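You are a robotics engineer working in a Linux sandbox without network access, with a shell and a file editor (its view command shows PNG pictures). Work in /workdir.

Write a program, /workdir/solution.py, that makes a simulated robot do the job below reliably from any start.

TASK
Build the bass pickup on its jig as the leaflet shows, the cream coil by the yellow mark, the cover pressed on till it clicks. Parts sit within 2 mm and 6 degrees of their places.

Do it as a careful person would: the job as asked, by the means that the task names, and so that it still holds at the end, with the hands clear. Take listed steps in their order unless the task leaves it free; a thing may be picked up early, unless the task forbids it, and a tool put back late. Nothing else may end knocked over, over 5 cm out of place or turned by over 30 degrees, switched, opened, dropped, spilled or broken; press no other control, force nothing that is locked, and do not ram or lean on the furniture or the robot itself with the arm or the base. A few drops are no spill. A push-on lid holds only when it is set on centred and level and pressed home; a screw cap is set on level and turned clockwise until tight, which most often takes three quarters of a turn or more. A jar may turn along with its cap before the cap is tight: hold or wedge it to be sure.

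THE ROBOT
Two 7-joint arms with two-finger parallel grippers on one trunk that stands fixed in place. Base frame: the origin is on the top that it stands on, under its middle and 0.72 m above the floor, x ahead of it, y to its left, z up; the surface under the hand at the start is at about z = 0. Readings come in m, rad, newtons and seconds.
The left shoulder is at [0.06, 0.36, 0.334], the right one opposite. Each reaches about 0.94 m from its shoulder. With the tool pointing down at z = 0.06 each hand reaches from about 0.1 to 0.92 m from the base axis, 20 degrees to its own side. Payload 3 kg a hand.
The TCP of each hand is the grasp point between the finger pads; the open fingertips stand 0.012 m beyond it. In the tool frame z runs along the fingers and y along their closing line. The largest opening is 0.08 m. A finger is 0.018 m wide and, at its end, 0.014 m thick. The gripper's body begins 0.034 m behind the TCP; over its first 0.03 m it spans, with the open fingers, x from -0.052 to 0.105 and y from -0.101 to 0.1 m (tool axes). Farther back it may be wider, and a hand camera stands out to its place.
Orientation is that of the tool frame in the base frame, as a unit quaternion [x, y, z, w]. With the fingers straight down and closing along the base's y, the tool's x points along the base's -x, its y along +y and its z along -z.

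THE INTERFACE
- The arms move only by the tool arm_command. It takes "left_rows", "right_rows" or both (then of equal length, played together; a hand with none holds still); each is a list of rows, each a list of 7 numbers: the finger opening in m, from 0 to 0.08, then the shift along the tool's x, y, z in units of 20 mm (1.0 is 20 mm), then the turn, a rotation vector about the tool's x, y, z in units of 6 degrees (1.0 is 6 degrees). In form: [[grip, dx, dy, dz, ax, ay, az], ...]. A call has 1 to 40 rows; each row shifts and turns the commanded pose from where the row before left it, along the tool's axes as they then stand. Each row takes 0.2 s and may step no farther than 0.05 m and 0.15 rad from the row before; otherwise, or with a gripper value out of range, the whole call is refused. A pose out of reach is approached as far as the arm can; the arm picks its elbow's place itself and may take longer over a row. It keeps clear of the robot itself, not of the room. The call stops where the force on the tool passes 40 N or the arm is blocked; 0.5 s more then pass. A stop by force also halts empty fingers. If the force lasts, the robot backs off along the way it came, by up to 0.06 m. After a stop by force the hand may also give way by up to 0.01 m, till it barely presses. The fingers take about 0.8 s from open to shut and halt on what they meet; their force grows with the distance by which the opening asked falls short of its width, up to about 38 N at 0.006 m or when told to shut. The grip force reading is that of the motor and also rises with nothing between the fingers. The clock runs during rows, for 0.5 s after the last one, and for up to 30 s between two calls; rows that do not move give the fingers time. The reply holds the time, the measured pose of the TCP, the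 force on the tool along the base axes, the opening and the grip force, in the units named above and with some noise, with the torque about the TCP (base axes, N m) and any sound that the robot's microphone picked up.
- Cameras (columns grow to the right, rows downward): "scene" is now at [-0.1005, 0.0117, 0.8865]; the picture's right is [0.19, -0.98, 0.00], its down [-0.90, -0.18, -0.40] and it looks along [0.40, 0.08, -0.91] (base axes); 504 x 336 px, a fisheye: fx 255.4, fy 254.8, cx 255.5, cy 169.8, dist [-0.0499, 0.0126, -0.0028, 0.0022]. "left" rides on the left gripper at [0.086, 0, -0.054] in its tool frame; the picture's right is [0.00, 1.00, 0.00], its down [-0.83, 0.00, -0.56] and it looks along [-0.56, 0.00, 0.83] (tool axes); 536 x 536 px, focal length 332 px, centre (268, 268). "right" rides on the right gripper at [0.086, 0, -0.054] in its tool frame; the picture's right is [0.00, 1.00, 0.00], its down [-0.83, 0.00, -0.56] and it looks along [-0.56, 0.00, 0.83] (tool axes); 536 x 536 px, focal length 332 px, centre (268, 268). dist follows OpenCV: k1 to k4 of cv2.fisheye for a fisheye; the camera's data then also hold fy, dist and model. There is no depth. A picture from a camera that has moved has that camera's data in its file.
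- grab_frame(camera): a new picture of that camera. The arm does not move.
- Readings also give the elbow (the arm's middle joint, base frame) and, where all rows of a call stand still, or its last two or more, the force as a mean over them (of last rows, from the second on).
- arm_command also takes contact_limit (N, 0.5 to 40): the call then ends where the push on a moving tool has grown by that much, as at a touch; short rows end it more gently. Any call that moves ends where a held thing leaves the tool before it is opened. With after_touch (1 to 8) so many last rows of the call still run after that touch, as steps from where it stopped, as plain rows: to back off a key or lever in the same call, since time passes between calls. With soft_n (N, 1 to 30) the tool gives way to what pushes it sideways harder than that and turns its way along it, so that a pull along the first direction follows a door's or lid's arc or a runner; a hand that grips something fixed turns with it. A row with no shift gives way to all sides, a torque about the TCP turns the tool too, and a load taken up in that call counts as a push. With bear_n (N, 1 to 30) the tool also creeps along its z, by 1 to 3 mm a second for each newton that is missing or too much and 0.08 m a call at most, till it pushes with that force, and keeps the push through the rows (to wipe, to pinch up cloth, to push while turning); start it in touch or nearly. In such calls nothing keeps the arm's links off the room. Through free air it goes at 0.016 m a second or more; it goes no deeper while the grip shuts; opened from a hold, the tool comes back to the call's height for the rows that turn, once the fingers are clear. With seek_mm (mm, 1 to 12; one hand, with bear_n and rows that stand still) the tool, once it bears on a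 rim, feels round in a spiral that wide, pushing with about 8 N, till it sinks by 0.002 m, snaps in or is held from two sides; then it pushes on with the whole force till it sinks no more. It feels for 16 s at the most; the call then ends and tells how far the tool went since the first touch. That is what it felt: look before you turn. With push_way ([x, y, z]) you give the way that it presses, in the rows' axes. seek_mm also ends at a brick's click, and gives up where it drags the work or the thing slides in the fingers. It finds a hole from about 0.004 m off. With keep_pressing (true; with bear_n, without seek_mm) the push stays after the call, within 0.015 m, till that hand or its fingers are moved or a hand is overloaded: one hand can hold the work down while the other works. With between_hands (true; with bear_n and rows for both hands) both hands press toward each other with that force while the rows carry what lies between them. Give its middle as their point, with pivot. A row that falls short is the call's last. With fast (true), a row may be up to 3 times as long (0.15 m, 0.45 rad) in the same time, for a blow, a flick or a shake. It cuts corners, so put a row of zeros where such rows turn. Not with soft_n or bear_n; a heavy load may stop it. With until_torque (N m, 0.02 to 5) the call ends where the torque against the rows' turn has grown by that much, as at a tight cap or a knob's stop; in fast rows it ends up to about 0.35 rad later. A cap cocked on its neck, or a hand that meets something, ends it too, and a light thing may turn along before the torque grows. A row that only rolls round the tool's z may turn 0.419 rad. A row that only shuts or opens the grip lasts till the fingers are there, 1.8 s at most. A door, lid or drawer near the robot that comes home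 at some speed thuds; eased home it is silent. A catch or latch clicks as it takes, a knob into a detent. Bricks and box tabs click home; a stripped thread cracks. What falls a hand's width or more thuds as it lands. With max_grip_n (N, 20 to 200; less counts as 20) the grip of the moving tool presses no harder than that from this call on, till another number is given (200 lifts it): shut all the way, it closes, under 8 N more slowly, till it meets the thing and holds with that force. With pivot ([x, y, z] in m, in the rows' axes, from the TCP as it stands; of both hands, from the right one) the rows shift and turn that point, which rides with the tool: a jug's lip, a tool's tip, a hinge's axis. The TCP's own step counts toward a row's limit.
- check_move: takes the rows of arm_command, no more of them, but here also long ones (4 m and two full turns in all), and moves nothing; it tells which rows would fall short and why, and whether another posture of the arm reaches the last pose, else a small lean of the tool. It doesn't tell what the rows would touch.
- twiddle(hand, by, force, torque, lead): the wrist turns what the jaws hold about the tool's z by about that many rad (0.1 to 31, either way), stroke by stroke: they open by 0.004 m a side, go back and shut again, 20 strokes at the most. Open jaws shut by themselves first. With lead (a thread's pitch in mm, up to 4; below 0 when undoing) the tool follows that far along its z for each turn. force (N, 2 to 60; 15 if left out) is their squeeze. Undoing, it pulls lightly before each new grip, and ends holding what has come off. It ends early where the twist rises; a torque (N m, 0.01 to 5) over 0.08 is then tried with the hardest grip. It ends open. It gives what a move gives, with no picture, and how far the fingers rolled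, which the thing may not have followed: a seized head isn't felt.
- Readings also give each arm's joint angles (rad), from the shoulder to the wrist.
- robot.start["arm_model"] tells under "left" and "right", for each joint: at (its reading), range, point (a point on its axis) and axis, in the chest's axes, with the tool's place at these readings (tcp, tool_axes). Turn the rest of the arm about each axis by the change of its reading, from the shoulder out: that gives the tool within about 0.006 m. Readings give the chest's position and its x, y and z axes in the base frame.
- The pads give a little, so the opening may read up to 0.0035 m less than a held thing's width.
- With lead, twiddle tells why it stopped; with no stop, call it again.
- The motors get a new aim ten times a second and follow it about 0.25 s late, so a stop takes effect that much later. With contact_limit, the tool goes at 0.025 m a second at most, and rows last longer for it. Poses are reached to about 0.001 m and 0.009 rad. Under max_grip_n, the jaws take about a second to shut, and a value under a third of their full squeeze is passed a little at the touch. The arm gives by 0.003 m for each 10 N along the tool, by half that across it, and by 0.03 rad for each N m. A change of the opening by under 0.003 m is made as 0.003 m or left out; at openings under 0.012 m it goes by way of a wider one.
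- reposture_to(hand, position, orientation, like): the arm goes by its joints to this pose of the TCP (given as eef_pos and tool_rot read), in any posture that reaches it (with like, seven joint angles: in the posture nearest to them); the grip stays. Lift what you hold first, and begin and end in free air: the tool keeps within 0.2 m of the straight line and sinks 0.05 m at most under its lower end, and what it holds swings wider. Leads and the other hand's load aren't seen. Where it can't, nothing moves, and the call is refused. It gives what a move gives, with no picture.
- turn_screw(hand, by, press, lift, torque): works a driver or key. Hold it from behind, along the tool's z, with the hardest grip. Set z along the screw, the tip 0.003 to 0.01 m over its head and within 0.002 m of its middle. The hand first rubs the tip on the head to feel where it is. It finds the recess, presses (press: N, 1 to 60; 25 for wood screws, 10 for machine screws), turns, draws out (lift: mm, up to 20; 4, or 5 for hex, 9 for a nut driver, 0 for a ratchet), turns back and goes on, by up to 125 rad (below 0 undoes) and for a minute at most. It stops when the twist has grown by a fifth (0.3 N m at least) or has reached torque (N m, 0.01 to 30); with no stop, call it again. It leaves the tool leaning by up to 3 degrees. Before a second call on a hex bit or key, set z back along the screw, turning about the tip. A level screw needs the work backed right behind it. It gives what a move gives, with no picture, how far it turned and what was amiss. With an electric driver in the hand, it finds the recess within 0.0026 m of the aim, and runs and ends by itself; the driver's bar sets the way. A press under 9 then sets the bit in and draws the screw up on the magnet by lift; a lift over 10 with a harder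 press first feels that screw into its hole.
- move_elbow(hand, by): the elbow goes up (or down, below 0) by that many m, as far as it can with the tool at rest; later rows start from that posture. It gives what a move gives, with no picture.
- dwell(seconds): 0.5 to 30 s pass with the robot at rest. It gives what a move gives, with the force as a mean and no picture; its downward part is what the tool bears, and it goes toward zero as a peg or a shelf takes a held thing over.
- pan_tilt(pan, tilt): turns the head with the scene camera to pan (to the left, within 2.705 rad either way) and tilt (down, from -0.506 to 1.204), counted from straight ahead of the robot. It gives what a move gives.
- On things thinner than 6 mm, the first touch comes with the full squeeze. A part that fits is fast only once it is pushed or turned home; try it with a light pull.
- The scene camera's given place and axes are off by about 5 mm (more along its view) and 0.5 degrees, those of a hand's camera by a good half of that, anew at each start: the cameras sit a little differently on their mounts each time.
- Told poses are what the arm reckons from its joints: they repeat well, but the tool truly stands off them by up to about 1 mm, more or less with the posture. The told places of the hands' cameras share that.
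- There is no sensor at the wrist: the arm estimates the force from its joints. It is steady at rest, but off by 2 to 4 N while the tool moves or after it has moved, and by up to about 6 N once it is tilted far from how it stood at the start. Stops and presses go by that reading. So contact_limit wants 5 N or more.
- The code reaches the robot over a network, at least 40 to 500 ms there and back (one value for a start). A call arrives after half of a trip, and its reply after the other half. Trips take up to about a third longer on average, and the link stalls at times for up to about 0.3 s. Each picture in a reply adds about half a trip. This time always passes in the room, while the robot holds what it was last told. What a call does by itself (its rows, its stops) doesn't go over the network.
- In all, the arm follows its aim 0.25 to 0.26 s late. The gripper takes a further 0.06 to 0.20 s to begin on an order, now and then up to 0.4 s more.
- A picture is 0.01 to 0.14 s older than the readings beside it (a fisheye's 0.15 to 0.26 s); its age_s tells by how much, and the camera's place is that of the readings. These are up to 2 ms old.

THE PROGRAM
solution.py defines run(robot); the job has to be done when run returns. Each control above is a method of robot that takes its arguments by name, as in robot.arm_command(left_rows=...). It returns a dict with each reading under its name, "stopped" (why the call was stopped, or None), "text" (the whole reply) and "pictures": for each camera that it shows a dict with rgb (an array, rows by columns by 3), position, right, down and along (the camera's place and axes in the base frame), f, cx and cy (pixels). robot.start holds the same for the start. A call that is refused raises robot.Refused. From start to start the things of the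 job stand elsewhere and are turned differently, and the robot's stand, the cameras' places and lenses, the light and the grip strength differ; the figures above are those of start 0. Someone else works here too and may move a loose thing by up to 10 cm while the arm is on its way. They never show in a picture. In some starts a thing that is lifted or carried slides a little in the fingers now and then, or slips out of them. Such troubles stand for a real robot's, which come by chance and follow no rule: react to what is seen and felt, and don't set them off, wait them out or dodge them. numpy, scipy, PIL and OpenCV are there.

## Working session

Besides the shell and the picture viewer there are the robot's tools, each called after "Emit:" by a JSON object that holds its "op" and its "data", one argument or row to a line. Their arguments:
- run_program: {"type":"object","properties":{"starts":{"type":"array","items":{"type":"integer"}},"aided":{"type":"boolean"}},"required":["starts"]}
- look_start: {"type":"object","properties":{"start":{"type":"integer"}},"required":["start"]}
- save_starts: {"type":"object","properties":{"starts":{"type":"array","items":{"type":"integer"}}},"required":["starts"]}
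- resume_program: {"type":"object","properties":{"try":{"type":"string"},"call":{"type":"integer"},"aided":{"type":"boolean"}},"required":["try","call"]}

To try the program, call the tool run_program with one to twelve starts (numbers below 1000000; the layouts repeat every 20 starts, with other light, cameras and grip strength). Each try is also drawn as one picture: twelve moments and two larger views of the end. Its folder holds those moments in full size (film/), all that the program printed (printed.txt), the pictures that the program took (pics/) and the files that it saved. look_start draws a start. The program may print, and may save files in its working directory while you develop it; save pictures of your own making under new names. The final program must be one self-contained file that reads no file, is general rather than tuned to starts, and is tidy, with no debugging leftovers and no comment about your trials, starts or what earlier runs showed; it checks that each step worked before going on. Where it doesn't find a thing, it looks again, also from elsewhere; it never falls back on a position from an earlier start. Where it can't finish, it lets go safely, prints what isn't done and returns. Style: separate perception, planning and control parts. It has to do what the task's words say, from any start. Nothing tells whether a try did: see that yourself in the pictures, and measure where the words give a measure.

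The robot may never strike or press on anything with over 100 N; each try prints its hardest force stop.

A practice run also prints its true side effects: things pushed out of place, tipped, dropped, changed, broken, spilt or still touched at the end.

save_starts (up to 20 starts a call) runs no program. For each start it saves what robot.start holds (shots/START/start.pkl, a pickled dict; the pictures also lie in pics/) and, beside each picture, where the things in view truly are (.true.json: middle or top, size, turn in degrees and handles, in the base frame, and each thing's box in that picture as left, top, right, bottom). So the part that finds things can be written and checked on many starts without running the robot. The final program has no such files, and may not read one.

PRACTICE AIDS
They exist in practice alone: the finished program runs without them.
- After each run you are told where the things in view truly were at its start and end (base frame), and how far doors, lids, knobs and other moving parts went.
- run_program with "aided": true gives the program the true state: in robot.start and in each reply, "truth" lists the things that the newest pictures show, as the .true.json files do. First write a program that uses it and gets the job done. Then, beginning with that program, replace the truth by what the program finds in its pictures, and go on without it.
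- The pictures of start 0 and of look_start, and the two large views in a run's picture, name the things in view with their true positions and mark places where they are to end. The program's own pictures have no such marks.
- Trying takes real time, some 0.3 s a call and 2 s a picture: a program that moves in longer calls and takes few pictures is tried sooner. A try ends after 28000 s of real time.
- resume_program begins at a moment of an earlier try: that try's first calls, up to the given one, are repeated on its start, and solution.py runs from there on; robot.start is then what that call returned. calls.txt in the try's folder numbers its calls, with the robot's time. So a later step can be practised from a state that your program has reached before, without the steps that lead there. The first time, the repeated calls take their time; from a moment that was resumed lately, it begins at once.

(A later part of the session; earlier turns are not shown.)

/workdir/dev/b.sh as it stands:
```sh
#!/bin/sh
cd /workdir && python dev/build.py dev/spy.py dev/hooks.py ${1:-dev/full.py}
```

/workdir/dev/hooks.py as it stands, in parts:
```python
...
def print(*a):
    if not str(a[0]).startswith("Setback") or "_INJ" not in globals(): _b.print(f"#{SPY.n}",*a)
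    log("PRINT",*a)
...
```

Emit:
{"op": "run_program", "data": {
  "starts": [104,105,106,107,108,109,110,111]
}}

```text
start 104: the program ran to its end; ended at 732 s after 482 calls; force stops 0; side effects: none; picture: runs/045_start104/film.png
truly, at the start (base frame, m): pickup base plate middle [0.265, 0.375, 0.02], turned -90.0 degrees; ferrite bar middle [0.265, 0.26, 0.019], turned -90.0 degrees; cream coil middle [0.394, 0.326, 0.014], turned -17.0 degrees; red coil middle [0.371, 0.177, 0.007], turned 4.0 degrees; pickup cover middle [0.257, -0.248, 0.019], turned -23.0 degrees; pedal leaflet middle [0.604, 0.03, 0.133], turned -90.0 degrees; boom microphone middle [0.48, -0.12, 0.287], turned 90.0 degrees; pickup jig middle [0.29, 0.07, 0.027], turned -90.0 degrees; coil board middle [0.305, 0.32, 0.008], turned -90.0 degrees; pickup leaflet middle [0.596, 0.46, 0.133], turned -90.0 degrees; pole board middle [0.27, -0.165, 0.008], turned -90.0 degrees
truly, at the end (base frame, m): cream coil middle [0.278, 0.071, 0.035], turned -90.0 degrees; silver pole piece middle [0.278, 0.08, 0.033], turned -5.0 degrees; silver pole piece middle [0.278, 0.099, 0.033], turned 118.0 degrees; silver pole piece middle [0.278, 0.042, 0.033], turned -127.0 degrees; silver pole piece middle [0.278, 0.061, 0.033], turned -65.0 degrees; red coil middle [0.302, 0.071, 0.035], turned 90.0 degrees; gold pole piece middle [0.302, 0.061, 0.033], turned -105.0 degrees; gold pole piece middle [0.302, 0.08, 0.033], turned -135.0 degrees; gold pole piece middle [0.302, 0.099, 0.033], turned 138.0 degrees; gold pole piece middle [0.302, 0.042, 0.033], turned -89.0 degrees; pickup cover middle [0.29, 0.07, 0.032], turned -90.0 degrees; pickup jig middle [0.29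, 0.07, 0.027], turned -90.0 degrees; pole board middle [0.27, -0.165, 0.008], turned -90.0 degrees; boom microphone middle [0.48, -0.12, 0.287], turned 90.0 degrees; coil board middle [0.305, 0.32, 0.008], turned -90.0 degrees; pedal leaflet middle [0.604, 0.03, 0.133], turned -90.0 degrees
The pickup is built.

start 105: the program ran to its end; ended at 887 s after 568 calls; force stops 1, the hardest at 40 N; side effects: none; picture: runs/045_start105/film.png
truly, at the start (base frame, m): pickup base plate middle [0.265, 0.375, 0.02], turned -90.0 degrees; ferrite bar middle [0.265, 0.26, 0.019], turned -90.0 degrees; cream coil middle [0.375, 0.32, 0.015], turned 154.0 degrees; red coil middle [0.379, 0.205, 0.015], turned 114.0 degrees; pickup cover middle [0.209, -0.274, 0.017], turned -157.0 degrees; boom microphone middle [0.48, -0.12, 0.287], turned 90.0 degrees; pedal leaflet middle [0.604, 0.03, 0.133], turned -90.0 degrees; pickup jig middle [0.29, 0.07, 0.027], turned -90.0 degrees; coil board middle [0.305, 0.32, 0.008], turned -90.0 degrees; pickup leaflet middle [0.604, 0.455, 0.133], turned -90.0 degrees
truly, at the end (base frame, m): cream coil middle [0.277, 0.07, 0.035], turned 90.0 degrees; silver pole piece middle [0.277, 0.098, 0.033], turned 10.0 degrees; silver pole piece middle [0.278, 0.041, 0.033], turned 81.0 degrees; silver pole piece middle [0.277, 0.06, 0.033], turned 28.0 degrees; silver pole piece middle [0.278, 0.079, 0.033], turned -116.0 degrees; red coil middle [0.302, 0.07, 0.035], turned 90.0 degrees; gold pole piece middle [0.302, 0.041, 0.033], turned 77.0 degrees; gold pole piece middle [0.302, 0.098, 0.033], turned 8.0 degrees; gold pole piece middle [0.302, 0.06, 0.033], turned -89.0 degrees; gold pole piece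 middle [0.302, 0.079, 0.033], turned -153.0 degrees; pickup cover middle [0.29, 0.07, 0.032], turned -90.0 degrees; pickup jig middle [0.29, 0.07, 0.027], turned -90.0 degrees; pole board middle [0.27, -0.165, 0.008], turned -90.0 degrees; boom microphone middle [0.48, -0.12, 0.287], turned 90.0 degrees; coil board middle [0.305, 0.32, 0.008], turned -90.0 degrees; pedal leaflet middle [0.604, 0.03, 0.133], turned -90.0 degrees
The pickup is built.

start 106: the program ran to its end; ended at 734 s after 505 calls; force stops 0; side effects: none; picture: runs/045_start106/film.png
truly, at the start (base frame, m): pickup base plate middle [0.265, 0.34, 0.02], turned -85.0 degrees; ferrite bar middle [0.274, 0.225, 0.019], turned -85.0 degrees; cream coil middle [0.404, 0.321, 0.01], turned -85.0 degrees; silver pole piece middle [0.356, -0.16, 0.011], turned 177.0 degrees; silver pole piece middle [0.364, -0.192, 0.011], turned -46.0 degrees; red coil middle [0.37, 0.236, 0.015], turned -172.0 degrees; gold pole piece middle [0.356, -0.095, 0.011], turned 120.0 degrees; gold pole piece middle [0.324, -0.162, 0.019], turned -83.0 degrees; pickup cover middle [0.291, -0.258, 0.019], turned -93.0 degrees; boom microphone middle [0.48, -0.12, 0.287], turned 90.0 degrees; pedal leaflet middle [0.604, 0.03, 0.133], turned -90.0 degrees; pole board middle [0.27, -0.165, 0.008], turned -90.0 degrees; pickup jig middle [0.29, 0.07, 0.027], turned -90.0 degrees; coil board middle [0.309, 0.288, 0.008], turned -85.0 degrees; pickup leaflet middle [0.596, 0.457, 0.133], turned -91.0 degrees
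truly, at the end (base frame, m): cream coil middle [0.277, 0.07, 0.035], turned -90.0 degrees; silver pole piece middle [0.278, 0.06, 0.033], turned -137.0 degrees; silver pole piece middle [0.278, 0.098, 0.033], turned -45.0 degrees; silver pole piece middle [0.278, 0.041, 0.033], turned -46.0 degrees; silver pole piece middle [0.278, 0.079, 0.033], turned -89.0 degrees; red coil middle [0.302, 0.07, 0.035], turned -90.0 degrees; gold pole piece middle [0.302, 0.08, 0.033], turned 120.0 degrees; gold pole piece middle [0.302, 0.042, 0.033], turned -82.0 degrees; gold pole piece middle [0.302, 0.061, 0.033], turned -173.0 degrees; gold pole piece middle [0.302, 0.099, 0.033], turned 137.0 degrees; pickup cover middle [0.29, 0.07, 0.032], turned -90.0 degrees; pickup jig middle [0.29, 0.07, 0.027], turned -90.0 degrees; coil board middle [0.309, 0.288, 0.008], turned -85.0 degrees; pole board middle [0.27, -0.165, 0.008], turned -90.0 degrees; boom microphone middle [0.48, -0.12, 0.287], turned 90.0 degrees; pedal leaflet middle [0.604, 0.03, 0.133], turned -90.0 degrees
The pickup is built.

start 107: the program ran to its end; ended at 808 s after 542 calls; force stops 0; side effects: none; picture: runs/045_start107/film.png
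truly, at the start (base frame, m): pickup base plate middle [0.265, 0.375, 0.02], turned -90.0 degrees; ferrite bar middle [0.265, 0.26, 0.019], turned -90.0 degrees; cream coil middle [0.35, 0.378, 0.015], turned -90.0 degrees; silver pole piece middle [0.357, -0.061, 0.005], turned -71.0 degrees; red coil middle [0.376, 0.18, 0.007], turned -171.0 degrees; pickup cover middle [0.244, -0.254, 0.019], turned -141.0 degrees; boom microphone middle [0.48, -0.12, 0.287], turned 90.0 degrees; pedal leaflet middle [0.604, 0.03, 0.133], turned -90.0 degrees; pickup jig middle [0.29, 0.07, 0.027], turned -90.0 degrees; coil board middle [0.305, 0.32, 0.008], turned -90.0 degrees; pickup leaflet middle [0.604, 0.455, 0.133], turned -90.0 degrees; pole board middle [0.27, -0.165, 0.008], turned -90.0 degrees
truly, at the end (base frame, m): cream coil middle [0.278, 0.07, 0.035], turned -90.0 degrees; silver pole piece middle [0.278, 0.041, 0.033], turned -28.0 degrees; silver pole piece middle [0.278, 0.061, 0.033], turned 171.0 degrees; silver pole piece middle [0.278, 0.079, 0.033], turned 27.0 degrees; silver pole piece middle [0.279, 0.098, 0.033], turned -86.0 degrees; red coil middle [0.302, 0.07, 0.035], turned -90.0 degrees; gold pole piece middle [0.302, 0.06, 0.033], turned -146.0 degrees; gold pole piece middle [0.303, 0.042, 0.033], turned 172.0 degrees; gold pole piece middle [0.303, 0.098, 0.033], turned 44.0 degrees; gold pole piece middle [0.302, 0.08, 0.033], turned -63.0 degrees; pickup cover middle [0.29, 0.07, 0.032], turned -90.0 degrees; pickup jig middle [0.29, 0.07, 0.027], turned -90.0 degrees; pole board middle [0.27, -0.165, 0.008], turned -90.0 degrees; boom microphone middle [0.48, -0.12, 0.287], turned 90.0 degrees; coil board middle [0.305, 0.32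, 0.008], turned -90.0 degrees; pedal leaflet middle [0.604, 0.03, 0.133], turned -90.0 degrees
The pickup is built.

start 108: the program ran to its end; ended at 680 s after 483 calls; force stops 0; side effects: none; picture: runs/045_start108/film.png
truly, at the start (base frame, m): pickup base plate middle [0.267, 0.377, 0.02], turned -90.0 degrees; ferrite bar middle [0.266, 0.262, 0.019], turned -90.0 degrees; cream coil middle [0.395, 0.367, 0.014], turned 37.0 degrees; red coil middle [0.373, 0.196, 0.014], turned -123.0 degrees; gold pole piece middle [0.342, -0.101, 0.011], turned 12.0 degrees; pickup cover middle [0.27, -0.247, 0.019], turned 0.0 degrees; boom microphone middle [0.48, -0.12, 0.287], turned 90.0 degrees; pedal leaflet middle [0.604, 0.03, 0.133], turned -90.0 degrees; pole board middle [0.27, -0.165, 0.008], turned -90.0 degrees; pickup jig middle [0.29, 0.07, 0.027], turned -90.0 degrees; coil board middle [0.306, 0.321, 0.008], turned -90.0 degrees; pickup leaflet middle [0.604, 0.455, 0.133], turned -90.0 degrees
truly, at the end (base frame, m): cream coil middle [0.278, 0.069, 0.035], turned 90.0 degrees; silver pole piece middle [0.278, 0.079, 0.033], turned 151.0 degrees; silver pole piece middle [0.278, 0.098, 0.033], turned -124.0 degrees; silver pole piece middle [0.278, 0.06, 0.033], turned -61.0 degrees; silver pole piece middle [0.278, 0.041, 0.033], turned 45.0 degrees; red coil middle [0.303, 0.07, 0.035], turned -90.0 degrees; gold pole piece middle [0.302, 0.041, 0.033], turned 11.0 degrees; gold pole piece middle [0.302, 0.061, 0.033], turned -15.0 degrees; gold pole piece middle [0.303, 0.098, 0.033], turned 125.0 degrees; gold pole piece middle [0.303, 0.079, 0.033], turned 116.0 degrees; pickup cover middle [0.29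, 0.07, 0.032], turned -90.0 degrees; pickup jig middle [0.29, 0.07, 0.027], turned -90.0 degrees; pole board middle [0.27, -0.165, 0.008], turned -90.0 degrees; boom microphone middle [0.48, -0.12, 0.287], turned 90.0 degrees; coil board middle [0.306, 0.321, 0.008], turned -90.0 degrees; pedal leaflet middle [0.604, 0.03, 0.133], turned -90.0 degrees
The pickup is built.

start 109: the program ran to its end; ended at 797 s after 526 calls; force stops 0; side effects: none; picture: runs/045_start109/film.png
truly, at the start (base frame, m): pickup base plate middle [0.265, 0.352, 0.02], turned -84.0 degrees; ferrite bar middle [0.278, 0.238, 0.019], turned -84.0 degrees; cream coil middle [0.384, 0.357, 0.015], turned -39.0 degrees; red coil middle [0.396, 0.235, 0.015], turned 110.0 degrees; pickup cover middle [0.212, -0.263, 0.018], turned 52.0 degrees; boom microphone middle [0.48, -0.12, 0.287], turned 90.0 degrees; pedal leaflet middle [0.604, 0.03, 0.133], turned -90.0 degrees; pickup jig middle [0.29, 0.07, 0.027], turned -90.0 degrees; coil board middle [0.311, 0.302, 0.008], turned -84.0 degrees; pickup leaflet middle [0.604, 0.455, 0.133], turned -90.0 degrees; pole board middle [0.264, -0.158, 0.008], turned -90.0 degrees
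truly, at the end (base frame, m): cream coil middle [0.278, 0.07, 0.035], turned -90.0 degrees; silver pole piece middle [0.278, 0.08, 0.033], turned 7.0 degrees; silver pole piece middle [0.277, 0.041, 0.033], turned 136.0 degrees; silver pole piece middle [0.278, 0.061, 0.033], turned -67.0 degrees; silver pole piece middle [0.278, 0.098, 0.033], turned 74.0 degrees; red coil middle [0.302, 0.07, 0.035], turned 90.0 degrees; gold pole piece middle [0.302, 0.08, 0.033], turned -9.0 degrees; gold pole piece middle [0.303, 0.098, 0.033], turned -170.0 degrees; gold pole piece middle [0.302, 0.042, 0.033], turned 142.0 degrees; gold pole piece middle [0.302, 0.06, 0.033], turned -90.0 degrees; pickup cover middle [0.29, 0.07, 0.032], turned 90.0 degrees; pickup jig middle [0.29, 0.07, 0.027], turned -90.0 degrees; pole board middle [0.264, -0.157, 0.008], turned -90.0 degrees; coil board middle [0.311, 0.302, 0.008], turned -84.0 degrees; boom microphone middle [0.48, -0.12, 0.287], turned 90.0 degrees; pedal leaflet middle [0.604, 0.03, 0.133], turned -90.0 degrees
The pickup is built.

start 110: the program ran to its end; ended at 974 s after 617 calls; force stops 0; side effects: none; picture: runs/045_start110/film.png
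truly, at the start (base frame, m): pickup base plate middle [0.26, 0.306, 0.02], turned -82.0 degrees; ferrite bar middle [0.277, 0.192, 0.019], turned -82.0 degrees; cream coil middle [0.398, 0.305, 0.013], turned -24.0 degrees; red coil middle [0.327, 0.161, 0.015], turned 86.0 degrees; pickup cover middle [0.27, -0.297, 0.019], turned 0.0 degrees; boom microphone middle [0.48, -0.17, 0.287], turned 90.0 degrees; pedal leaflet middle [0.604, -0.02, 0.133], turned -90.0 degrees; pickup jig middle [0.29, 0.02, 0.027], turned -90.0 degrees; pole board middle [0.27, -0.215, 0.008], turned -90.0 degrees; coil board middle [0.308, 0.257, 0.008], turned -82.0 degrees
truly, at the end (base frame, m): cream coil middle [0.278, 0.019, 0.035], turned 90.0 degrees; silver pole piece middle [0.278, 0.048, 0.033], turned -8.0 degrees; silver pole piece middle [0.278, 0.01, 0.033], turned 81.0 degrees; silver pole piece middle [0.278, 0.029, 0.033], turned -89.0 degrees; silver pole piece middle [0.278, -0.01, 0.033], turned -96.0 degrees; red coil middle [0.302, 0.019, 0.035], turned 90.0 degrees; gold pole piece middle [0.302, 0.029, 0.033], turned 32.0 degrees; gold pole piece middle [0.302, 0.009, 0.033], turned -178.0 degrees; gold pole piece middle [0.302, -0.009, 0.033], turned -173.0 degrees; gold pole piece middle [0.302, 0.047, 0.033], turned -91.0 degrees; pickup cover middle [0.291, 0.019, 0.032], turned 90.0 degrees; pickup jig middle [0.29, 0.02, 0.027], turned -90.0 degrees; pole board middle [0.27, -0.215, 0.008], turned -90.0 degrees; coil board middle [0.308, 0.257, 0.008], turned -82.0 degrees; boom microphone middle [0.48, -0.17, 0.287], turned 90.0 degrees; pedal leaflet middle [0.604, -0.02, 0.133], turned -90.0 degrees
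Setback: the cream coil slipped out of the fingers.
The pickup is built.

start 111: the program ran to its end; ended at 814 s after 504 calls; force stops 0; side effects: none; picture: runs/045_start111/film.png
truly, at the start (base frame, m): pickup base plate middle [0.226, 0.292, 0.02], turned -83.0 degrees; ferrite bar middle [0.239, 0.178, 0.019], turned -83.0 degrees; cream coil middle [0.31, 0.305, 0.015], turned -83.0 degrees; silver pole piece middle [0.312, -0.235, 0.011], turned 12.0 degrees; red coil middle [0.346, 0.16, 0.015], turned -69.0 degrees; gold pole piece middle [0.279, -0.183, 0.019], turned -13.0 degrees; gold pole piece middle [0.243, -0.189, 0.019], turned -90.0 degrees; pickup cover middle [0.253, -0.314, 0.019], turned 41.0 degrees; boom microphone middle [0.43, -0.17, 0.287], turned 90.0 degrees; pedal leaflet middle [0.554, -0.02, 0.133], turned -90.0 degrees; pickup jig middle [0.24, 0.02, 0.027], turned -90.0 degrees; pole board middle [0.22, -0.215, 0.008], turned -90.0 degrees; coil board middle [0.272, 0.242, 0.008], turned -83.0 degrees
truly, at the end (base frame, m): cream coil middle [0.228, 0.019, 0.035], turned -90.0 degrees; silver pole piece middle [0.228, 0.048, 0.033], turned 12.0 degrees; silver pole piece middle [0.228, 0.029, 0.033], turned 28.0 degrees; silver pole piece middle [0.228, 0.009, 0.033], turned -135.0 degrees; silver pole piece middle [0.228, -0.009, 0.033], turned 135.0 degrees; red coil middle [0.252, 0.019, 0.035], turned -90.0 degrees; gold pole piece middle [0.252, 0.029, 0.033], turned 156.0 degrees; gold pole piece middle [0.252, 0.048, 0.033], turned -12.0 degrees; gold pole piece middle [0.252, 0.01, 0.033], turned -89.0 degrees; gold pole piece middle [0.251, -0.009, 0.033], turned 166.0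 degrees; pickup cover middle [0.24, 0.02, 0.032], turned 90.0 degrees; pickup jig middle [0.24, 0.02, 0.027], turned -90.0 degrees; coil board middle [0.272, 0.242, 0.008], turned -83.0 degrees; pole board middle [0.22, -0.215, 0.008], turned -90.0 degrees; boom microphone middle [0.43, -0.17, 0.287], turned 90.0 degrees; pedal leaflet middle [0.554, -0.02, 0.133], turned -90.0 degrees
The pickup is built.
```

```bash
cd /workdir && cp solution.py bak/solution_final.py && md5sum solution.py runs/045_start105/solution.py && python - <<'EOF'
for r in ('044_start95','045_start105'):
    t0=0;out=[]
    for l in (l.split() for l in open(f'runs/{r}/calls.txt')):
        t=float(l[1]);k={'arm_command':'a','dwell':'','grab_frame':'P','check_move':'','reposture_to':'R'}.get(l[3],l[3])
        if k=='P': out.append('P')
        elif k: out.append(f'{k}{t-t0:.0f}'+(f'#{l[0]}' if t-t0>3.6 else ''))
        t0=t
    print(r,' '.join(out),'\n')
EOF
printf 'def run(robot):\n    print(robot.start.get("stopped"))\n    print(robot.start["text"][:1100])\n' > solution.py
```

```text
49764405b3678877832ccea11595f7c0  solution.py
49764405b3678877832ccea11595f7c0  runs/045_start105/solution.py
044_start95 a1 R3 a1 R1 P a2 P a3 P a3 P a3 P a2 P a3 P a5#32 a3 P a3 P a3 P a5#45 a2 P a5#50 a2 R1 R2 R2 R3 R3 R2 a2 P a3 P a3 P a3 P a2 P a2 P a3 P a5#87 P a2 P a3 P a3 P a3 P a3 a2 a1 a3 P a1 a6#113 a1 a1 a3 a1 a1 P a2 P a3 P a3 P a3 a2 a1 a2 P a1 a5#141 a1 a1 a5#144 a1 a1 P a3 P a2 a3 a8#157 a1 a1 a1 a8#162 a1 a1 P a3 P a3 P a3 P a3 a1 a2 a2 P a1 a5#187 a1 a1 a3 a1 a1 P a2 P a5#201 P a3 P a3 a2 a1 a3 P a1 a4#215 a1 a1 a3 a1 a1 P a3 P a2 R2 R2 R2 R3 R3 R2 a3 P a3 P a3 a1 a1 a2 P a1 a4#251 a1 a1 a3 a1 a1 P a2 a2 a9#263 a1 a1 a1 P a2 P a3 P a3 a1 a1 a2 P a1 a4#285 a1 a1 a3 a1 a1 P a2 P a3 P a3 a2 a1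 a2 P a1 a3 a7#310 a1 a1 a1 a3 a1 a1 P a2 a1 a9#323 a1 a1 a1 P a2 P a3 P a3 a1 a1 a2 P a1 a4#345 a1 a1 a3 a1 a1 P a2 P a3 P a3 a1 a1 a2 P a1 a4#369 a1 a1 a3 a1 a1 P a2 P a3 P a3 a2 a1 a2 P a1 a3 a5#394 a1 a1 a1 a2 a1 a1 P a2 P a3 P a3 a2 a1 a2 P a1 a4#419 a1 a1 a3 a1 a1 P a2 P a3 P a3 a2 a1 a2 P a1 a4#443 a1 a1 a2 a1 a2 P a3 P a3 P a3 a2 a1 a3 P a1 a2 P a2 P a2 P a1 a1 a5#482 a1 a1 a3 a1 a1 P a3 P a2 a3 a8#498 a1 a1 P a2 P a3 a4#510 a1 a1 a1 a1 a1 a1 a1 a1 a2 

045_start105 a1 R3 a1 R2 P a2 P a4 P a4#16 P a4 P a2 P a2 P a4 P a5#36 a2 P a3 P a3 P a2 R1 R2 R2 R3 R3 R2 a2 P a4 P a4 P a4#69 P a2 P a5#77 P a4 P a4 P a4 P a5#93 a2 P a2 P a3 P a4 a2 a2 a3 P a1 a6#112 a1 a2 a3 a2 a1 P a3 P a3 P a3 P a4 a2 a2 a2 P a1 a6#140 a1 a1 a6#143 a1 a1 P a3 P a2 a3 a8#156 a3 a2 a1 P a3 P a2 a3 a9#170 a1 a1 a2 a2 a9#176 a2 a1 P a3 P a4#187 P a3 P a4 a2 a2 a3 P a1 a5#201 a1 a2 a3 a1 a1 P a3 P a4 P a3 P a4 a2 a2 a2 P a1 a4#229 a1 a2 a3 a1 a1 P a3 P a3 P a3 P a4 a2 a2 a2 P a1 a4#257 a1 a1 a3 a1 a1 P a2 R2 R2 R2 R3 R3 R2 a3 P a3 P a4 a2 a2 a3 P a1 a4#289 a1 a2 a3 a1 a1 P a2 P a3 P a4 a2 a2 a2 P a1 a4#313 a1 a2 a3 a1 a1 P a2 a1 a8#325 a1 a1 P a3 P a3 P a3 a2 a2 a2 P a1 a4#346 a1 a2 a3 a1 a1 P a2 a1 a9#358 a1 a1 a1 P a2 P a3 P a4 a2 a2 a2 P a1 a4#380 a1 a2 a3 a1 a2 P a2 P a3 P a3 a2 a1 a2 P a1 a4#404 a1 a2 a3 a1 a1 P a2 P a3 P a3 a2 a2 a2 P a2 a2 P a3 P a2 P a1 a1 a4#443 a1 a2 a3 a1 a1 P a2 P a4#456 P a4 a2 a2 a2 R2 R4#465 a1 R3 R2 a2 P a1 P a1 a3 a2 a2 a1 a2 R2 R2 R3 a2 R2 a1 a1 P a2 P a2 P a2 P a2 a1 a4#506 a1 a2 a3 a1 a2 P a2 R1 R2 R2 R3 R3 R2 a4#524 P a3 P a4 a2 a2 a3 P a1 a3 a1 a1 P a1 a6#545 a1 a2 a3 a1 a2 P a3 P a3 a4#560 a1 a1 a1 a1 a1 a1 a1 a2 
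```

Emit:
{"op": "resume_program", "data": {
  "try": "045_start105",
  "call": 157,
  "aided": true
}}

```text
start 105: the program ran to its end; ended at 274 s after 0 calls; force stops 0; side effects: pu bar is still touched; picture: runs/046_start105/film.png
truly, at the start (base frame, m): pickup base plate middle [0.265, 0.375, 0.02], turned -90.0 degrees; ferrite bar middle [0.265, 0.26, 0.019], turned -90.0 degrees; cream coil middle [0.375, 0.32, 0.015], turned 154.0 degrees; red coil middle [0.379, 0.205, 0.015], turned 114.0 degrees; pickup cover middle [0.209, -0.274, 0.017], turned -157.0 degrees; boom microphone middle [0.48, -0.12, 0.287], turned 90.0 degrees; pedal leaflet middle [0.604, 0.03, 0.133], turned -90.0 degrees; pickup jig middle [0.29, 0.07, 0.027], turned -90.0 degrees; coil board middle [0.305, 0.32, 0.008], turned -90.0 degrees; pickup leaflet middle [0.604, 0.455, 0.133], turned -90.0 degrees
truly, at the end (base frame, m): pickup base plate middle [0.29, 0.07, 0.024], turned -90.0 degrees; ferrite bar middle [0.29, 0.069, 0.025], turned -91.0 degrees; cream coil middle [0.375, 0.32, 0.015], turned 154.0 degrees; red coil middle [0.379, 0.205, 0.015], turned 114.0 degrees; gold pole piece middle [0.31, -0.028, 0.005], turned 0.0 degrees; pickup cover middle [0.209, -0.274, 0.017], turned -157.0 degrees; pickup jig middle [0.29, 0.07, 0.027], turned -90.0 degrees; pole board middle [0.27, -0.165, 0.008], turned -90.0 degrees; coil board middle [0.305, 0.32, 0.008], turned -90.0 degrees; pedal leaflet middle [0.604, 0.03, 0.133], turned -90.0 degrees; boom microphone middle [0.48, -0.12, 0.287], turned 90.0 degrees; pickup leaflet middle [0.604, 0.455, 0.133], turned -90.0 degrees
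None
time_s: 273.9
left_eef_pos: [0.3539, 0.7854, 0.2262]
left_tool_rot: [-0.488, 0.857, -0.022, 0.162]
left_contact_force: [-1.1, 3.0, -0.8]
left_mean force: [-1.11, 2.96, -0.78]
left_wrist_torque: [-0.25, 0.0, 0.03]
left_finger_gap: 0.0799
left_finger_force: 0.1
left_joint angles: [0.435, -0.182, -1.442, 2.499, 0.04, 0.401, -0.03]
left_elbow: [0.0521, 0.454, 0.6471]
right_eef_pos: [0.2903, 0.0523, 0.0406]
right_tool_rot: [-0.705, 0.71, 0.0, -0.003]
right_contact_force: [0.3, -1.9, 4.5]
right_mean force: [0.33, -1.98, 4.38]
right_wrist_torque: [0.14, 0.04, -0.09]
right_finger_gap: 0.0
right_finger_force: 30.4
right_joint angles: [0.653, 0.429, 0.335, 2.442, -0.438, 0.326, -0.185]
right_elbow: [0.2041, -0.2149, 0.5891]
right joints allow a turn about the tool's z of: [3.316, -4.014]
chest position: [0.0001, 0.0, 0.3339]
chest axes: [[1.0, 0.0, 0.0], [0.0, 1.0, 0.0], [0.0, 0.0, 1.0]]
head pan, tilt: [0.56, 1.009]
```

Emit:
{"op": "resume_program", "data": {
  "try": "044_start95",
  "call": 394,
  "aided": true
}}

```text
start 95: the program ran to its end; ended at 600 s after 0 calls; force stops 0; side effects: pu coil red is still touched; pu gold is still touched; picture: runs/047_start95/film.png
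truly, at the start (base frame, m): pickup base plate middle [0.274, 0.263, 0.02], turned -90.0 degrees; ferrite bar middle [0.273, 0.148, 0.019], turned -90.0 degrees; cream coil middle [0.367, 0.224, 0.015], turned -78.0 degrees; red coil middle [0.401, 0.122, 0.014], turned 161.0 degrees; pickup cover middle [0.298, -0.348, 0.019], turned 174.0 degrees; boom microphone middle [0.48, -0.22, 0.287], turned 90.0 degrees; pedal leaflet middle [0.604, -0.07, 0.133], turned -90.0 degrees; pickup jig middle [0.29, -0.03, 0.027], turned -90.0 degrees; coil board middle [0.313, 0.207, 0.008], turned -90.0 degrees; pole board middle [0.27, -0.265, 0.008], turned -90.0 degrees; pickup leaflet middle [0.604, 0.355, 0.133], turned -90.0 degrees
truly, at the end (base frame, m): cream coil middle [0.277, -0.03, 0.034], turned -90.0 degrees; red coil middle [0.301, -0.029, 0.034], turned 90.0 degrees; pickup cover middle [0.298, -0.348, 0.019], turned 174.0 degrees; pickup jig middle [0.29, -0.03, 0.027], turned -90.0 degrees; coil board middle [0.313, 0.207, 0.008], turned -90.0 degrees; pole board middle [0.27, -0.265, 0.008], turned -90.0 degrees; pedal leaflet middle [0.604, -0.07, 0.133], turned -90.0 degrees; boom microphone middle [0.48, -0.22, 0.287], turned 90.0 degrees
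stopped in row 3 (left hand): it sank and bears again, or is held from two sides; the commanded pose is now the measured one
time_s: 600.1
left_eef_pos: [0.3012, -0.018, 0.053]
left_tool_rot: [0.708, 0.706, 0.0, -0.001]
left_contact_force: [0.1, 0.1, 0.5]
left_mean force: [-1.06, -0.35, 6.69]
left_wrist_torque: [-0.15, -0.13, 0.09]
left_finger_gap: 0.0079
left_finger_force: 36.9
left_joint angles: [0.74, 0.332, 0.216, 2.541, -0.25, 0.286, -0.389]
left_elbow: [0.1801, 0.2259, 0.6068]
right_eef_pos: [0.3543, -0.7844, 0.2264]
right_tool_rot: [0.486, 0.859, 0.021, 0.161]
right_contact_force: [0.0, -0.6, -0.6]
right_mean force: [0.01, -0.58, -0.61]
right_wrist_torque: [0.07, 0.16, 0.04]
right_finger_gap: 0.0796
right_finger_force: 0.1
right_joint angles: [0.431, -0.188, -1.438, 2.501, 0.019, 0.401, -0.016]
right_elbow: [0.0501, -0.455, 0.646]
left joints allow a turn about the tool's z of: [3.84, -3.491]
the left tool went since the first touch: [-0.0017, 0.0026, -0.0123]
chest position: [0.0002, 0.0001, 0.3342]
chest axes: [[1.0, 0.0, 0.0], [0.0, 1.0, 0.0], [0.0, 0.0, 1.0]]
head pan, tilt: [-0.173, 0.831]
stopped in row 3 (left hand): it sank and bears again, or is held from two sides; the commanded pose is no
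```

Emit:
{"op": "resume_program", "data": {
  "try": "044_start95",
  "call": 310,
  "aided": true
}}

```text
start 95: the program ran to its end; ended at 485 s after 0 calls; force stops 0; side effects: pu coil cream is still touched; pu silver is still touched; picture: runs/048_start95/film.png
truly, at the start (base frame, m): pickup base plate middle [0.274, 0.263, 0.02], turned -90.0 degrees; ferrite bar middle [0.273, 0.148, 0.019], turned -90.0 degrees; cream coil middle [0.367, 0.224, 0.015], turned -78.0 degrees; red coil middle [0.401, 0.122, 0.014], turned 161.0 degrees; pickup cover middle [0.298, -0.348, 0.019], turned 174.0 degrees; boom microphone middle [0.48, -0.22, 0.287], turned 90.0 degrees; pedal leaflet middle [0.604, -0.07, 0.133], turned -90.0 degrees; pickup jig middle [0.29, -0.03, 0.027], turned -90.0 degrees; coil board middle [0.313, 0.207, 0.008], turned -90.0 degrees; pole board middle [0.27, -0.265, 0.008], turned -90.0 degrees; pickup leaflet middle [0.604, 0.355, 0.133], turned -90.0 degrees
truly, at the end (base frame, m): cream coil middle [0.277, -0.03, 0.034], turned -90.0 degrees; red coil middle [0.303, -0.03, 0.035], turned 90.0 degrees; pickup cover middle [0.298, -0.348, 0.019], turned 174.0 degrees; pickup jig middle [0.29, -0.03, 0.027], turned -90.0 degrees; pole board middle [0.27, -0.265, 0.008], turned -90.0 degrees; coil board middle [0.313, 0.207, 0.008], turned -90.0 degrees; pedal leaflet middle [0.604, -0.07, 0.133], turned -90.0 degrees; boom microphone middle [0.48, -0.22, 0.287], turned 90.0 degrees
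stopped in row 3 (left hand): it sank and bears again, or is held from two sides; the commanded pose is now the measured one
time_s: 485.2
left_eef_pos: [0.277, -0.0394, 0.0531]
left_tool_rot: [0.705, 0.709, 0.002, 0.001]
left_contact_force: [-0.7, 0.4, -0.4]
left_mean force: [-1.24, 1.6, 7.14]
left_wrist_torque: [-0.09, -0.25, 0.16]
left_finger_gap: 0.0083
left_finger_force: 36.9
left_joint angles: [0.862, 0.339, 0.173, 2.525, -0.218, 0.29, -0.33]
left_elbow: [0.1671, 0.2129, 0.6048]
right_eef_pos: [0.3542, -0.7845, 0.2265]
right_tool_rot: [0.486, 0.859, 0.021, 0.161]
right_contact_force: [-0.5, -0.1, -1.0]
right_mean force: [-0.42, 0.0, -0.95]
right_wrist_torque: [-0.02, 0.15, -0.09]
right_finger_gap: 0.0796
right_finger_force: 0.1
right_joint angles: [0.431, -0.19, -1.438, 2.499, 0.017, 0.401, -0.016]
right_elbow: [0.0501, -0.455, 0.646]
left joints allow a turn about the tool's z of: [4.014, -3.316]
the left tool went since the first touch: [-0.0012, 0.0003, 0.0001]
chest position: [0.0002, 0.0001, 0.3342]
chest axes: [[1.0, 0.0, 0.0], [0.0, 1.0, 0.0], [0.0, 0.0, 1.0]]
head pan, tilt: [-0.173, 0.831]
stopped in row 3 (left hand): it sank and bears again, or is held from two sides; the commanded pose is
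```

Emit:
{"op": "resume_program", "data": {
  "try": "045_start105",
  "call": 567,
  "aided": true
}}

```text
start 105: the program ran to its end; ended at 885 s after 0 calls; force stops 1, the hardest at 40 N; side effects: pu cover is still touched; picture: runs/049_start105/film.png
truly, at the start (base frame, m): pickup base plate middle [0.265, 0.375, 0.02], turned -90.0 degrees; ferrite bar middle [0.265, 0.26, 0.019], turned -90.0 degrees; cream coil middle [0.375, 0.32, 0.015], turned 154.0 degrees; red coil middle [0.379, 0.205, 0.015], turned 114.0 degrees; pickup cover middle [0.209, -0.274, 0.017], turned -157.0 degrees; boom microphone middle [0.48, -0.12, 0.287], turned 90.0 degrees; pedal leaflet middle [0.604, 0.03, 0.133], turned -90.0 degrees; pickup jig middle [0.29, 0.07, 0.027], turned -90.0 degrees; coil board middle [0.305, 0.32, 0.008], turned -90.0 degrees; pickup leaflet middle [0.604, 0.455, 0.133], turned -90.0 degrees
truly, at the end (base frame, m): pickup cover middle [0.29, 0.07, 0.032], turned -90.0 degrees; pickup jig middle [0.29, 0.07, 0.027], turned -90.0 degrees; pole board middle [0.27, -0.165, 0.008], turned -90.0 degrees; coil board middle [0.305, 0.32, 0.008], turned -90.0 degrees; pedal leaflet middle [0.604, 0.03, 0.133], turned -90.0 degrees; boom microphone middle [0.48, -0.12, 0.287], turned 90.0 degrees
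None
time_s: 885.0
left_eef_pos: [0.2908, 0.0703, 0.0556]
left_tool_rot: [0.705, 0.71, 0.001, 0.0]
left_contact_force: [-3.5, 4.3, 21.3]
left_mean force: [-3.48, 4.38, 21.37]
left_wrist_torque: [0.13, 0.11, 0.16]
left_finger_gap: 0.0364
left_finger_force: 0.1
left_joint angles: [0.651, 0.195, 0.19, 2.789, -0.241, 0.164, -0.489]
left_elbow: [0.1631, 0.262, 0.6281]
right_eef_pos: [0.3542, -0.785, 0.2262]
right_tool_rot: [0.488, 0.857, 0.022, 0.162]
right_contact_force: [-1.2, -0.2, 1.5]
right_mean force: [-1.38, -0.12, 1.44]
right_wrist_torque: [-0.02, -0.12, -0.01]
right_finger_gap: 0.0799
right_finger_force: 0.0
right_joint angles: [0.447, -0.202, -1.457, 2.499, -0.01, 0.4, 0.009]
right_elbow: [0.0471, -0.4569, 0.6451]
left joints allow a turn about the tool's z of: [3.84, -3.665]
chest position: [0.0, 0.0, 0.3339]
chest axes: [[1.0, 0.0, 0.0002], [0.0, 1.0, 0.0], [-0.0002, 0.0, 1.0]]
head pan, tilt: [0.56, 1.009]
heard: snap
stops so far: 1, the hardest at 40 N
```

```bash
cd /workdir && sh dev/b.sh && cat dev/full.py dev/lc.sh && wc -l solution.py
```

```text
run=spied(run)
#!/bin/sh
# log lines between two call numbers
awk -v a=$2 -v b=$3 '/^  #/{n=substr($1,2)+0} n>=a&&n<=b' /workdir/runs/$1/log.txt | sed 's/  */ /g; s/\[ /[/g; s/ hand would fall short://; s/the arm would meet the robot.s body/body/; s/; no clear.*//; s/arm_c //; s/, / /g; s/contact_limit/cl/; s/the force on the tool changed by as much as was asked; the/touch/; s/ e \[.*//' | grep -v "PIC\|every row" | cut -c1-${4:-250}
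2186 solution.py
```

Emit:
{"op": "run_program", "data": {
  "starts": [95,105],
  "aided": true
}}

```text
start 95: the program ran to its end; ended at 737 s after 503 calls; force stops 0; side effects: none; picture: runs/050_start95/film.png
truly, at the start (base frame, m): pickup base plate middle [0.274, 0.263, 0.02], turned -90.0 degrees; ferrite bar middle [0.273, 0.148, 0.019], turned -90.0 degrees; cream coil middle [0.367, 0.224, 0.015], turned -78.0 degrees; red coil middle [0.401, 0.122, 0.014], turned 161.0 degrees; pickup cover middle [0.298, -0.348, 0.019], turned 174.0 degrees; boom microphone middle [0.48, -0.22, 0.287], turned 90.0 degrees; pedal leaflet middle [0.604, -0.07, 0.133], turned -90.0 degrees; pickup jig middle [0.29, -0.03, 0.027], turned -90.0 degrees; coil board middle [0.313, 0.207, 0.008], turned -90.0 degrees; pole board middle [0.27, -0.265, 0.008], turned -90.0 degrees; pickup leaflet middle [0.604, 0.355, 0.133], turned -90.0 degrees
truly, at the end (base frame, m): cream coil middle [0.278, -0.03, 0.035], turned -90.0 degrees; silver pole piece middle [0.278, -0.002, 0.033], turned 62.0 degrees; silver pole piece middle [0.278, -0.059, 0.033], turned -171.0 degrees; silver pole piece middle [0.278, -0.021, 0.033], turned 117.0 degrees; silver pole piece middle [0.278, -0.04, 0.033], turned 81.0 degrees; red coil middle [0.302, -0.03, 0.035], turned 90.0 degrees; gold pole piece middle [0.302, -0.002, 0.033], turned 167.0 degrees; gold pole piece middle [0.302, -0.021, 0.033], turned -151.0 degrees; gold pole piece middle [0.302, -0.04, 0.033], turned -90.0 degrees; gold pole piece middle [0.302, -0.058, 0.033], turned -51.0 degrees; pickup cover middle [0.29, -0.03, 0.032], turned 90.0 degrees; pickup jig middle [0.29, -0.03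, 0.027], turned -90.0 degrees; pole board middle [0.27, -0.265, 0.008], turned -90.0 degrees; coil board middle [0.313, 0.207, 0.008], turned -90.0 degrees; boom microphone middle [0.48, -0.22, 0.287], turned 90.0 degrees; pedal leaflet middle [0.604, -0.07, 0.133], turned -90.0 degrees
#503 The pickup is built.

start 105: the program ran to its end; ended at 844 s after 547 calls; force stops 0; side effects: none; picture: runs/050_start105/film.png
truly, at the start (base frame, m): pickup base plate middle [0.265, 0.375, 0.02], turned -90.0 degrees; ferrite bar middle [0.265, 0.26, 0.019], turned -90.0 degrees; cream coil middle [0.375, 0.32, 0.015], turned 154.0 degrees; red coil middle [0.379, 0.205, 0.015], turned 114.0 degrees; pickup cover middle [0.209, -0.274, 0.017], turned -157.0 degrees; boom microphone middle [0.48, -0.12, 0.287], turned 90.0 degrees; pedal leaflet middle [0.604, 0.03, 0.133], turned -90.0 degrees; pickup jig middle [0.29, 0.07, 0.027], turned -90.0 degrees; coil board middle [0.305, 0.32, 0.008], turned -90.0 degrees; pickup leaflet middle [0.604, 0.455, 0.133], turned -90.0 degrees
truly, at the end (base frame, m): cream coil middle [0.278, 0.069, 0.035], turned 90.0 degrees; silver pole piece middle [0.278, 0.098, 0.033], turned 9.0 degrees; silver pole piece middle [0.278, 0.079, 0.033], turned 82.0 degrees; silver pole piece middle [0.278, 0.06, 0.033], turned 28.0 degrees; silver pole piece middle [0.278, 0.041, 0.033], turned -114.0 degrees; red coil middle [0.302, 0.07, 0.035], turned 90.0 degrees; gold pole piece middle [0.302, 0.041, 0.033], turned 79.0 degrees; gold pole piece middle [0.302, 0.098, 0.033], turned 6.0 degrees; gold pole piece middle [0.301, 0.079, 0.033], turned -90.0 degrees; gold pole piece middle [0.302,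 0.06, 0.033], turned -153.0 degrees; pickup cover middle [0.29, 0.069, 0.032], turned -90.0 degrees; pickup jig middle [0.289, 0.07, 0.027], turned -90.0 degrees; pole board middle [0.27, -0.165, 0.008], turned -90.0 degrees; boom microphone middle [0.48, -0.12, 0.287], turned 90.0 degrees; coil board middle [0.305, 0.32, 0.008], turned -90.0 degrees; pedal leaflet middle [0.604, 0.03, 0.133], turned -90.0 degrees
#547 The pickup is built.
```

```bash
cd /workdir && cat > solution.py <<'EOF'
def run(robot):
    s = robot.start
    print(s.get("stopped"))
    for k in ("left", "right"):
        print(k, s[k + "_eef_pos"], s[k + "_contact_force"], s[k + "_finger_gap"])
EOF
sed -n '394,403p' runs/044_start95/calls.txt | tr '\n' ';'; echo; sed -n '456,492p;530,560p' runs/045_start105/calls.txt | sed 's/arm_command/a/;s/ s / /' | tr '\n' ';'
```

```text
394 600.1 s arm_command;395 601.3 s arm_command;396 602.1 s arm_command;397 603.5 s arm_command;398 606.0 s arm_command;399 607.2 s arm_command;400 607.3 s check_move;401 608.5 s arm_command;402 609.6 s dwell;403 609.7 s grab_frame;
456 717.3 a;457 718.5 dwell;458 718.7 grab_frame;459 722.2 a;460 723.7 a;461 725.4 a;462 725.7 check_move;463 727.4 a;464 728.9 reposture_to;465 733.1 reposture_to;466 734.0 a;467 737.3 reposture_to;468 739.5 reposture_to;469 741.9 a;470 743.1 dwell;471 743.3 grab_frame;472 744.3 a;473 745.5 dwell;474 745.7 grab_frame;475 746.8 a;476 749.9 a;477 751.6 a;478 753.1 a;479 754.4 a;480 756.9 a;481 758.8 reposture_to;482 761.0 reposture_to;483 764.2 reposture_to;484 766.2 a;485 768.7 reposture_to;486 769.6 a;487 769.8 check_move;488 771.2 a;489 772.5 dwell;490 772.7 grab_frame;491 773.1 check_move;492 775.6 a;530 831.1 a;531 832.8 a;532 834.3 a;533 834.5 check_move;534 837.6 a;535 838.8 dwell;536 839.0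 grab_frame;537 840.2 a;538 843.5 a;539 844.9 a;540 845.1 check_move;541 846.4 a;542 847.5 dwell;543 847.8 grab_frame;544 849.0 a;545 854.5 a;546 855.4 a;547 856.9 a;548 859.6 a;549 861.0 a;550 861.1 check_move;551 862.7 a;552 863.9 dwell;553 864.1 grab_frame;554 864.5 check_move;555 867.2 a;556 868.4 dwell;557 868.6 grab_frame;558 869.0 check_move;559 871.6 a;560 875.9 a;
```

Emit:
{"op": "resume_program", "data": {
  "try": "044_start95",
  "call": 481,
  "aided": true
}}

```text
start 95: the program ran to its end; ended at 707 s after 0 calls; force stops 0; side effects: pu cover is still touched; picture: runs/051_start95/film.png
truly, at the start (base frame, m): pickup base plate middle [0.274, 0.263, 0.02], turned -90.0 degrees; ferrite bar middle [0.273, 0.148, 0.019], turned -90.0 degrees; cream coil middle [0.367, 0.224, 0.015], turned -78.0 degrees; red coil middle [0.401, 0.122, 0.014], turned 161.0 degrees; pickup cover middle [0.298, -0.348, 0.019], turned 174.0 degrees; boom microphone middle [0.48, -0.22, 0.287], turned 90.0 degrees; pedal leaflet middle [0.604, -0.07, 0.133], turned -90.0 degrees; pickup jig middle [0.29, -0.03, 0.027], turned -90.0 degrees; coil board middle [0.313, 0.207, 0.008], turned -90.0 degrees; pole board middle [0.27, -0.265, 0.008], turned -90.0 degrees; pickup leaflet middle [0.604, 0.355, 0.133], turned -90.0 degrees
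truly, at the end (base frame, m): pickup base plate middle [0.29, -0.03, 0.024], turned -90.0 degrees; ferrite bar middle [0.291, -0.03, 0.025], turned -90.0 degrees; cream coil middle [0.277, -0.03, 0.035], turned -90.0 degrees; silver pole piece middle [0.277, -0.002, 0.033], turned 60.0 degrees; silver pole piece middle [0.277, -0.021, 0.033], turned 118.0 degrees; silver pole piece middle [0.278, -0.04, 0.033], turned 81.0 degrees; red coil middle [0.302, -0.029, 0.035], turned 90.0 degrees; gold pole piece middle [0.302, -0.001, 0.033], turned -152.0 degrees; gold pole piece middle [0.302, -0.02, 0.033], turned -89.0 degrees; pickup cover middle [0.291, -0.029, 0.075], turned 90.0 degrees; pickup jig middle [0.29, -0.03, 0.027], turned -90.0 degrees; pole board middle [0.27, -0.265, 0.008], turned -90.0 degrees; coil board middle [0.313, 0.207, 0.008], turned -90.0 degrees; pedal leaflet middle [0.604, -0.07, 0.133], turned -90.0 degrees; boom microphone middle [0.48, -0.22, 0.287], turned 90.0 degrees
None
left [0.2907, -0.0289, 0.0824] [-0.8, 0.5, 0.7] 0.0533
right [0.3542, -0.7845, 0.2263] [0.0, -1.0, 0.2] 0.0796
```

Emit:
{"op": "resume_program", "data": {
  "try": "045_start105",
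  "call": 477,
  "aided": true
}}

```text
start 105: the program ran to its end; ended at 752 s after 0 calls; force stops 1, the hardest at 40 N; side effects: pu gold is still touched; picture: runs/052_start105/film.png
truly, at the start (base frame, m): pickup base plate middle [0.265, 0.375, 0.02], turned -90.0 degrees; ferrite bar middle [0.265, 0.26, 0.019], turned -90.0 degrees; cream coil middle [0.375, 0.32, 0.015], turned 154.0 degrees; red coil middle [0.379, 0.205, 0.015], turned 114.0 degrees; pickup cover middle [0.209, -0.274, 0.017], turned -157.0 degrees; boom microphone middle [0.48, -0.12, 0.287], turned 90.0 degrees; pedal leaflet middle [0.604, 0.03, 0.133], turned -90.0 degrees; pickup jig middle [0.29, 0.07, 0.027], turned -90.0 degrees; coil board middle [0.305, 0.32, 0.008], turned -90.0 degrees; pickup leaflet middle [0.604, 0.455, 0.133], turned -90.0 degrees
truly, at the end (base frame, m): pickup base plate middle [0.29, 0.071, 0.024], turned -90.0 degrees; cream coil middle [0.278, 0.07, 0.035], turned 90.0 degrees; silver pole piece middle [0.278, 0.098, 0.033], turned 9.0 degrees; silver pole piece middle [0.278, 0.041, 0.033], turned 81.0 degrees; silver pole piece middle [0.278, 0.061, 0.033], turned 28.0 degrees; silver pole piece middle [0.278, 0.079, 0.033], turned -115.0 degrees; red coil middle [0.302, 0.071, 0.035], turned 90.0 degrees; gold pole piece middle [0.3, -0.012, 0.126], turned 73.0 degrees; gold pole piece middle [0.302, 0.099, 0.033], turned 8.0 degrees; gold pole piece middle [0.302, 0.061, 0.033], turned -90.0 degrees; gold pole piece middle [0.302, 0.08, 0.033], turned -153.0 degrees; pickup cover middle [0.209, -0.274, 0.017], turned -157.0 degrees; pickup jig middle [0.29, 0.07, 0.027], turned -90.0 degrees;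 pole board middle [0.27, -0.165, 0.008], turned -90.0 degrees; boom microphone middle [0.48, -0.12, 0.287], turned 90.0 degrees; pedal leaflet middle [0.604, 0.03, 0.133], turned -90.0 degrees
None
left [0.3003, 0.0001, 0.1247] [-2.1, -1.4, -1.6] 0.0083
right [0.2993, -0.0219, 0.1376] [-2.2, -1.4, 0.8] 0.0085
```

Emit:
{"op": "resume_program", "data": {
  "try": "044_start95",
  "call": 482
}}

```text
start 95: the program ran to its end; ended at 712 s after 0 calls; force stops 0; side effects: pu cover is still touched; picture: runs/053_start95/film.png
truly, at the start (base frame, m): pickup base plate middle [0.274, 0.263, 0.02], turned -90.0 degrees; ferrite bar middle [0.273, 0.148, 0.019], turned -90.0 degrees; cream coil middle [0.367, 0.224, 0.015], turned -78.0 degrees; red coil middle [0.401, 0.122, 0.014], turned 161.0 degrees; pickup cover middle [0.298, -0.348, 0.019], turned 174.0 degrees; boom microphone middle [0.48, -0.22, 0.287], turned 90.0 degrees; pedal leaflet middle [0.604, -0.07, 0.133], turned -90.0 degrees; pickup jig middle [0.29, -0.03, 0.027], turned -90.0 degrees; coil board middle [0.313, 0.207, 0.008], turned -90.0 degrees; pole board middle [0.27, -0.265, 0.008], turned -90.0 degrees; pickup leaflet middle [0.604, 0.355, 0.133], turned -90.0 degrees
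truly, at the end (base frame, m): pickup base plate middle [0.291, -0.03, 0.024], turned -90.0 degrees; ferrite bar middle [0.291, -0.03, 0.025], turned -90.0 degrees; cream coil middle [0.278, -0.03, 0.035], turned -90.0 degrees; silver pole piece middle [0.278, -0.04, 0.033], turned 81.0 degrees; red coil middle [0.302, -0.029, 0.035], turned 90.0 degrees; pickup cover middle [0.291, -0.029, 0.033], turned 90.0 degrees; pickup jig middle [0.29, -0.03, 0.027], turned -90.0 degrees; pole board middle [0.27, -0.265, 0.008], turned -90.0 degrees; coil board middle [0.313, 0.207, 0.008], turned -90.0 degrees; pedal leaflet middle [0.604, -0.07, 0.133], turned -90.0 degrees; boom microphone middle [0.48, -0.22, 0.287], turned 90.0 degrees
None
left [0.2909, -0.0292, 0.0411] [-2.0, 0.4, 5.1] 0.0533
right [0.3543, -0.7846, 0.2262] [-0.2, -1.1, 0.1] 0.0796
```

Emit:
{"op": "resume_program", "data": {
  "try": "045_start105",
  "call": 458
}}

```text
start 105: the program ran to its end; ended at 719 s after 0 calls; force stops 1, the hardest at 40 N; side effects: none; picture: runs/054_start105/film.png
truly, at the start (base frame, m): pickup base plate middle [0.265, 0.375, 0.02], turned -90.0 degrees; ferrite bar middle [0.265, 0.26, 0.019], turned -90.0 degrees; cream coil middle [0.375, 0.32, 0.015], turned 154.0 degrees; red coil middle [0.379, 0.205, 0.015], turned 114.0 degrees; pickup cover middle [0.209, -0.274, 0.017], turned -157.0 degrees; boom microphone middle [0.48, -0.12, 0.287], turned 90.0 degrees; pedal leaflet middle [0.604, 0.03, 0.133], turned -90.0 degrees; pickup jig middle [0.29, 0.07, 0.027], turned -90.0 degrees; coil board middle [0.305, 0.32, 0.008], turned -90.0 degrees; pickup leaflet middle [0.604, 0.455, 0.133], turned -90.0 degrees
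truly, at the end (base frame, m): pickup base plate middle [0.29, 0.071, 0.024], turned -90.0 degrees; cream coil middle [0.278, 0.07, 0.035], turned 90.0 degrees; silver pole piece middle [0.278, 0.041, 0.033], turned 81.0 degrees; silver pole piece middle [0.278, 0.061, 0.033], turned 28.0 degrees; red coil middle [0.302, 0.071, 0.035], turned 90.0 degrees; gold pole piece middle [0.31, -0.028, 0.005], turned 0.0 degrees; gold pole piece middle [0.302, 0.061, 0.033], turned -90.0 degrees; pickup cover middle [0.209, -0.274, 0.017], turned -157.0 degrees; pickup jig middle [0.29, 0.07, 0.027], turned -90.0 degrees; pole board middle [0.27, -0.165, 0.008], turned -90.0 degrees; pedal leaflet middle [0.604, 0.03, 0.133], turned -90.0 degrees; boom microphone middle [0.48, -0.12, 0.287], turned 90.0 degrees; coil board middle [0.305, 0.32, 0.008], turned -90.0 degrees
None
left [0.3099, -0.0196, 0.0441] [0.3, -1.3, 1.7] 0.0234
right [0.3542, -0.7844, 0.2264] [-0.9, 0.1, 1.2] 0.0799
```

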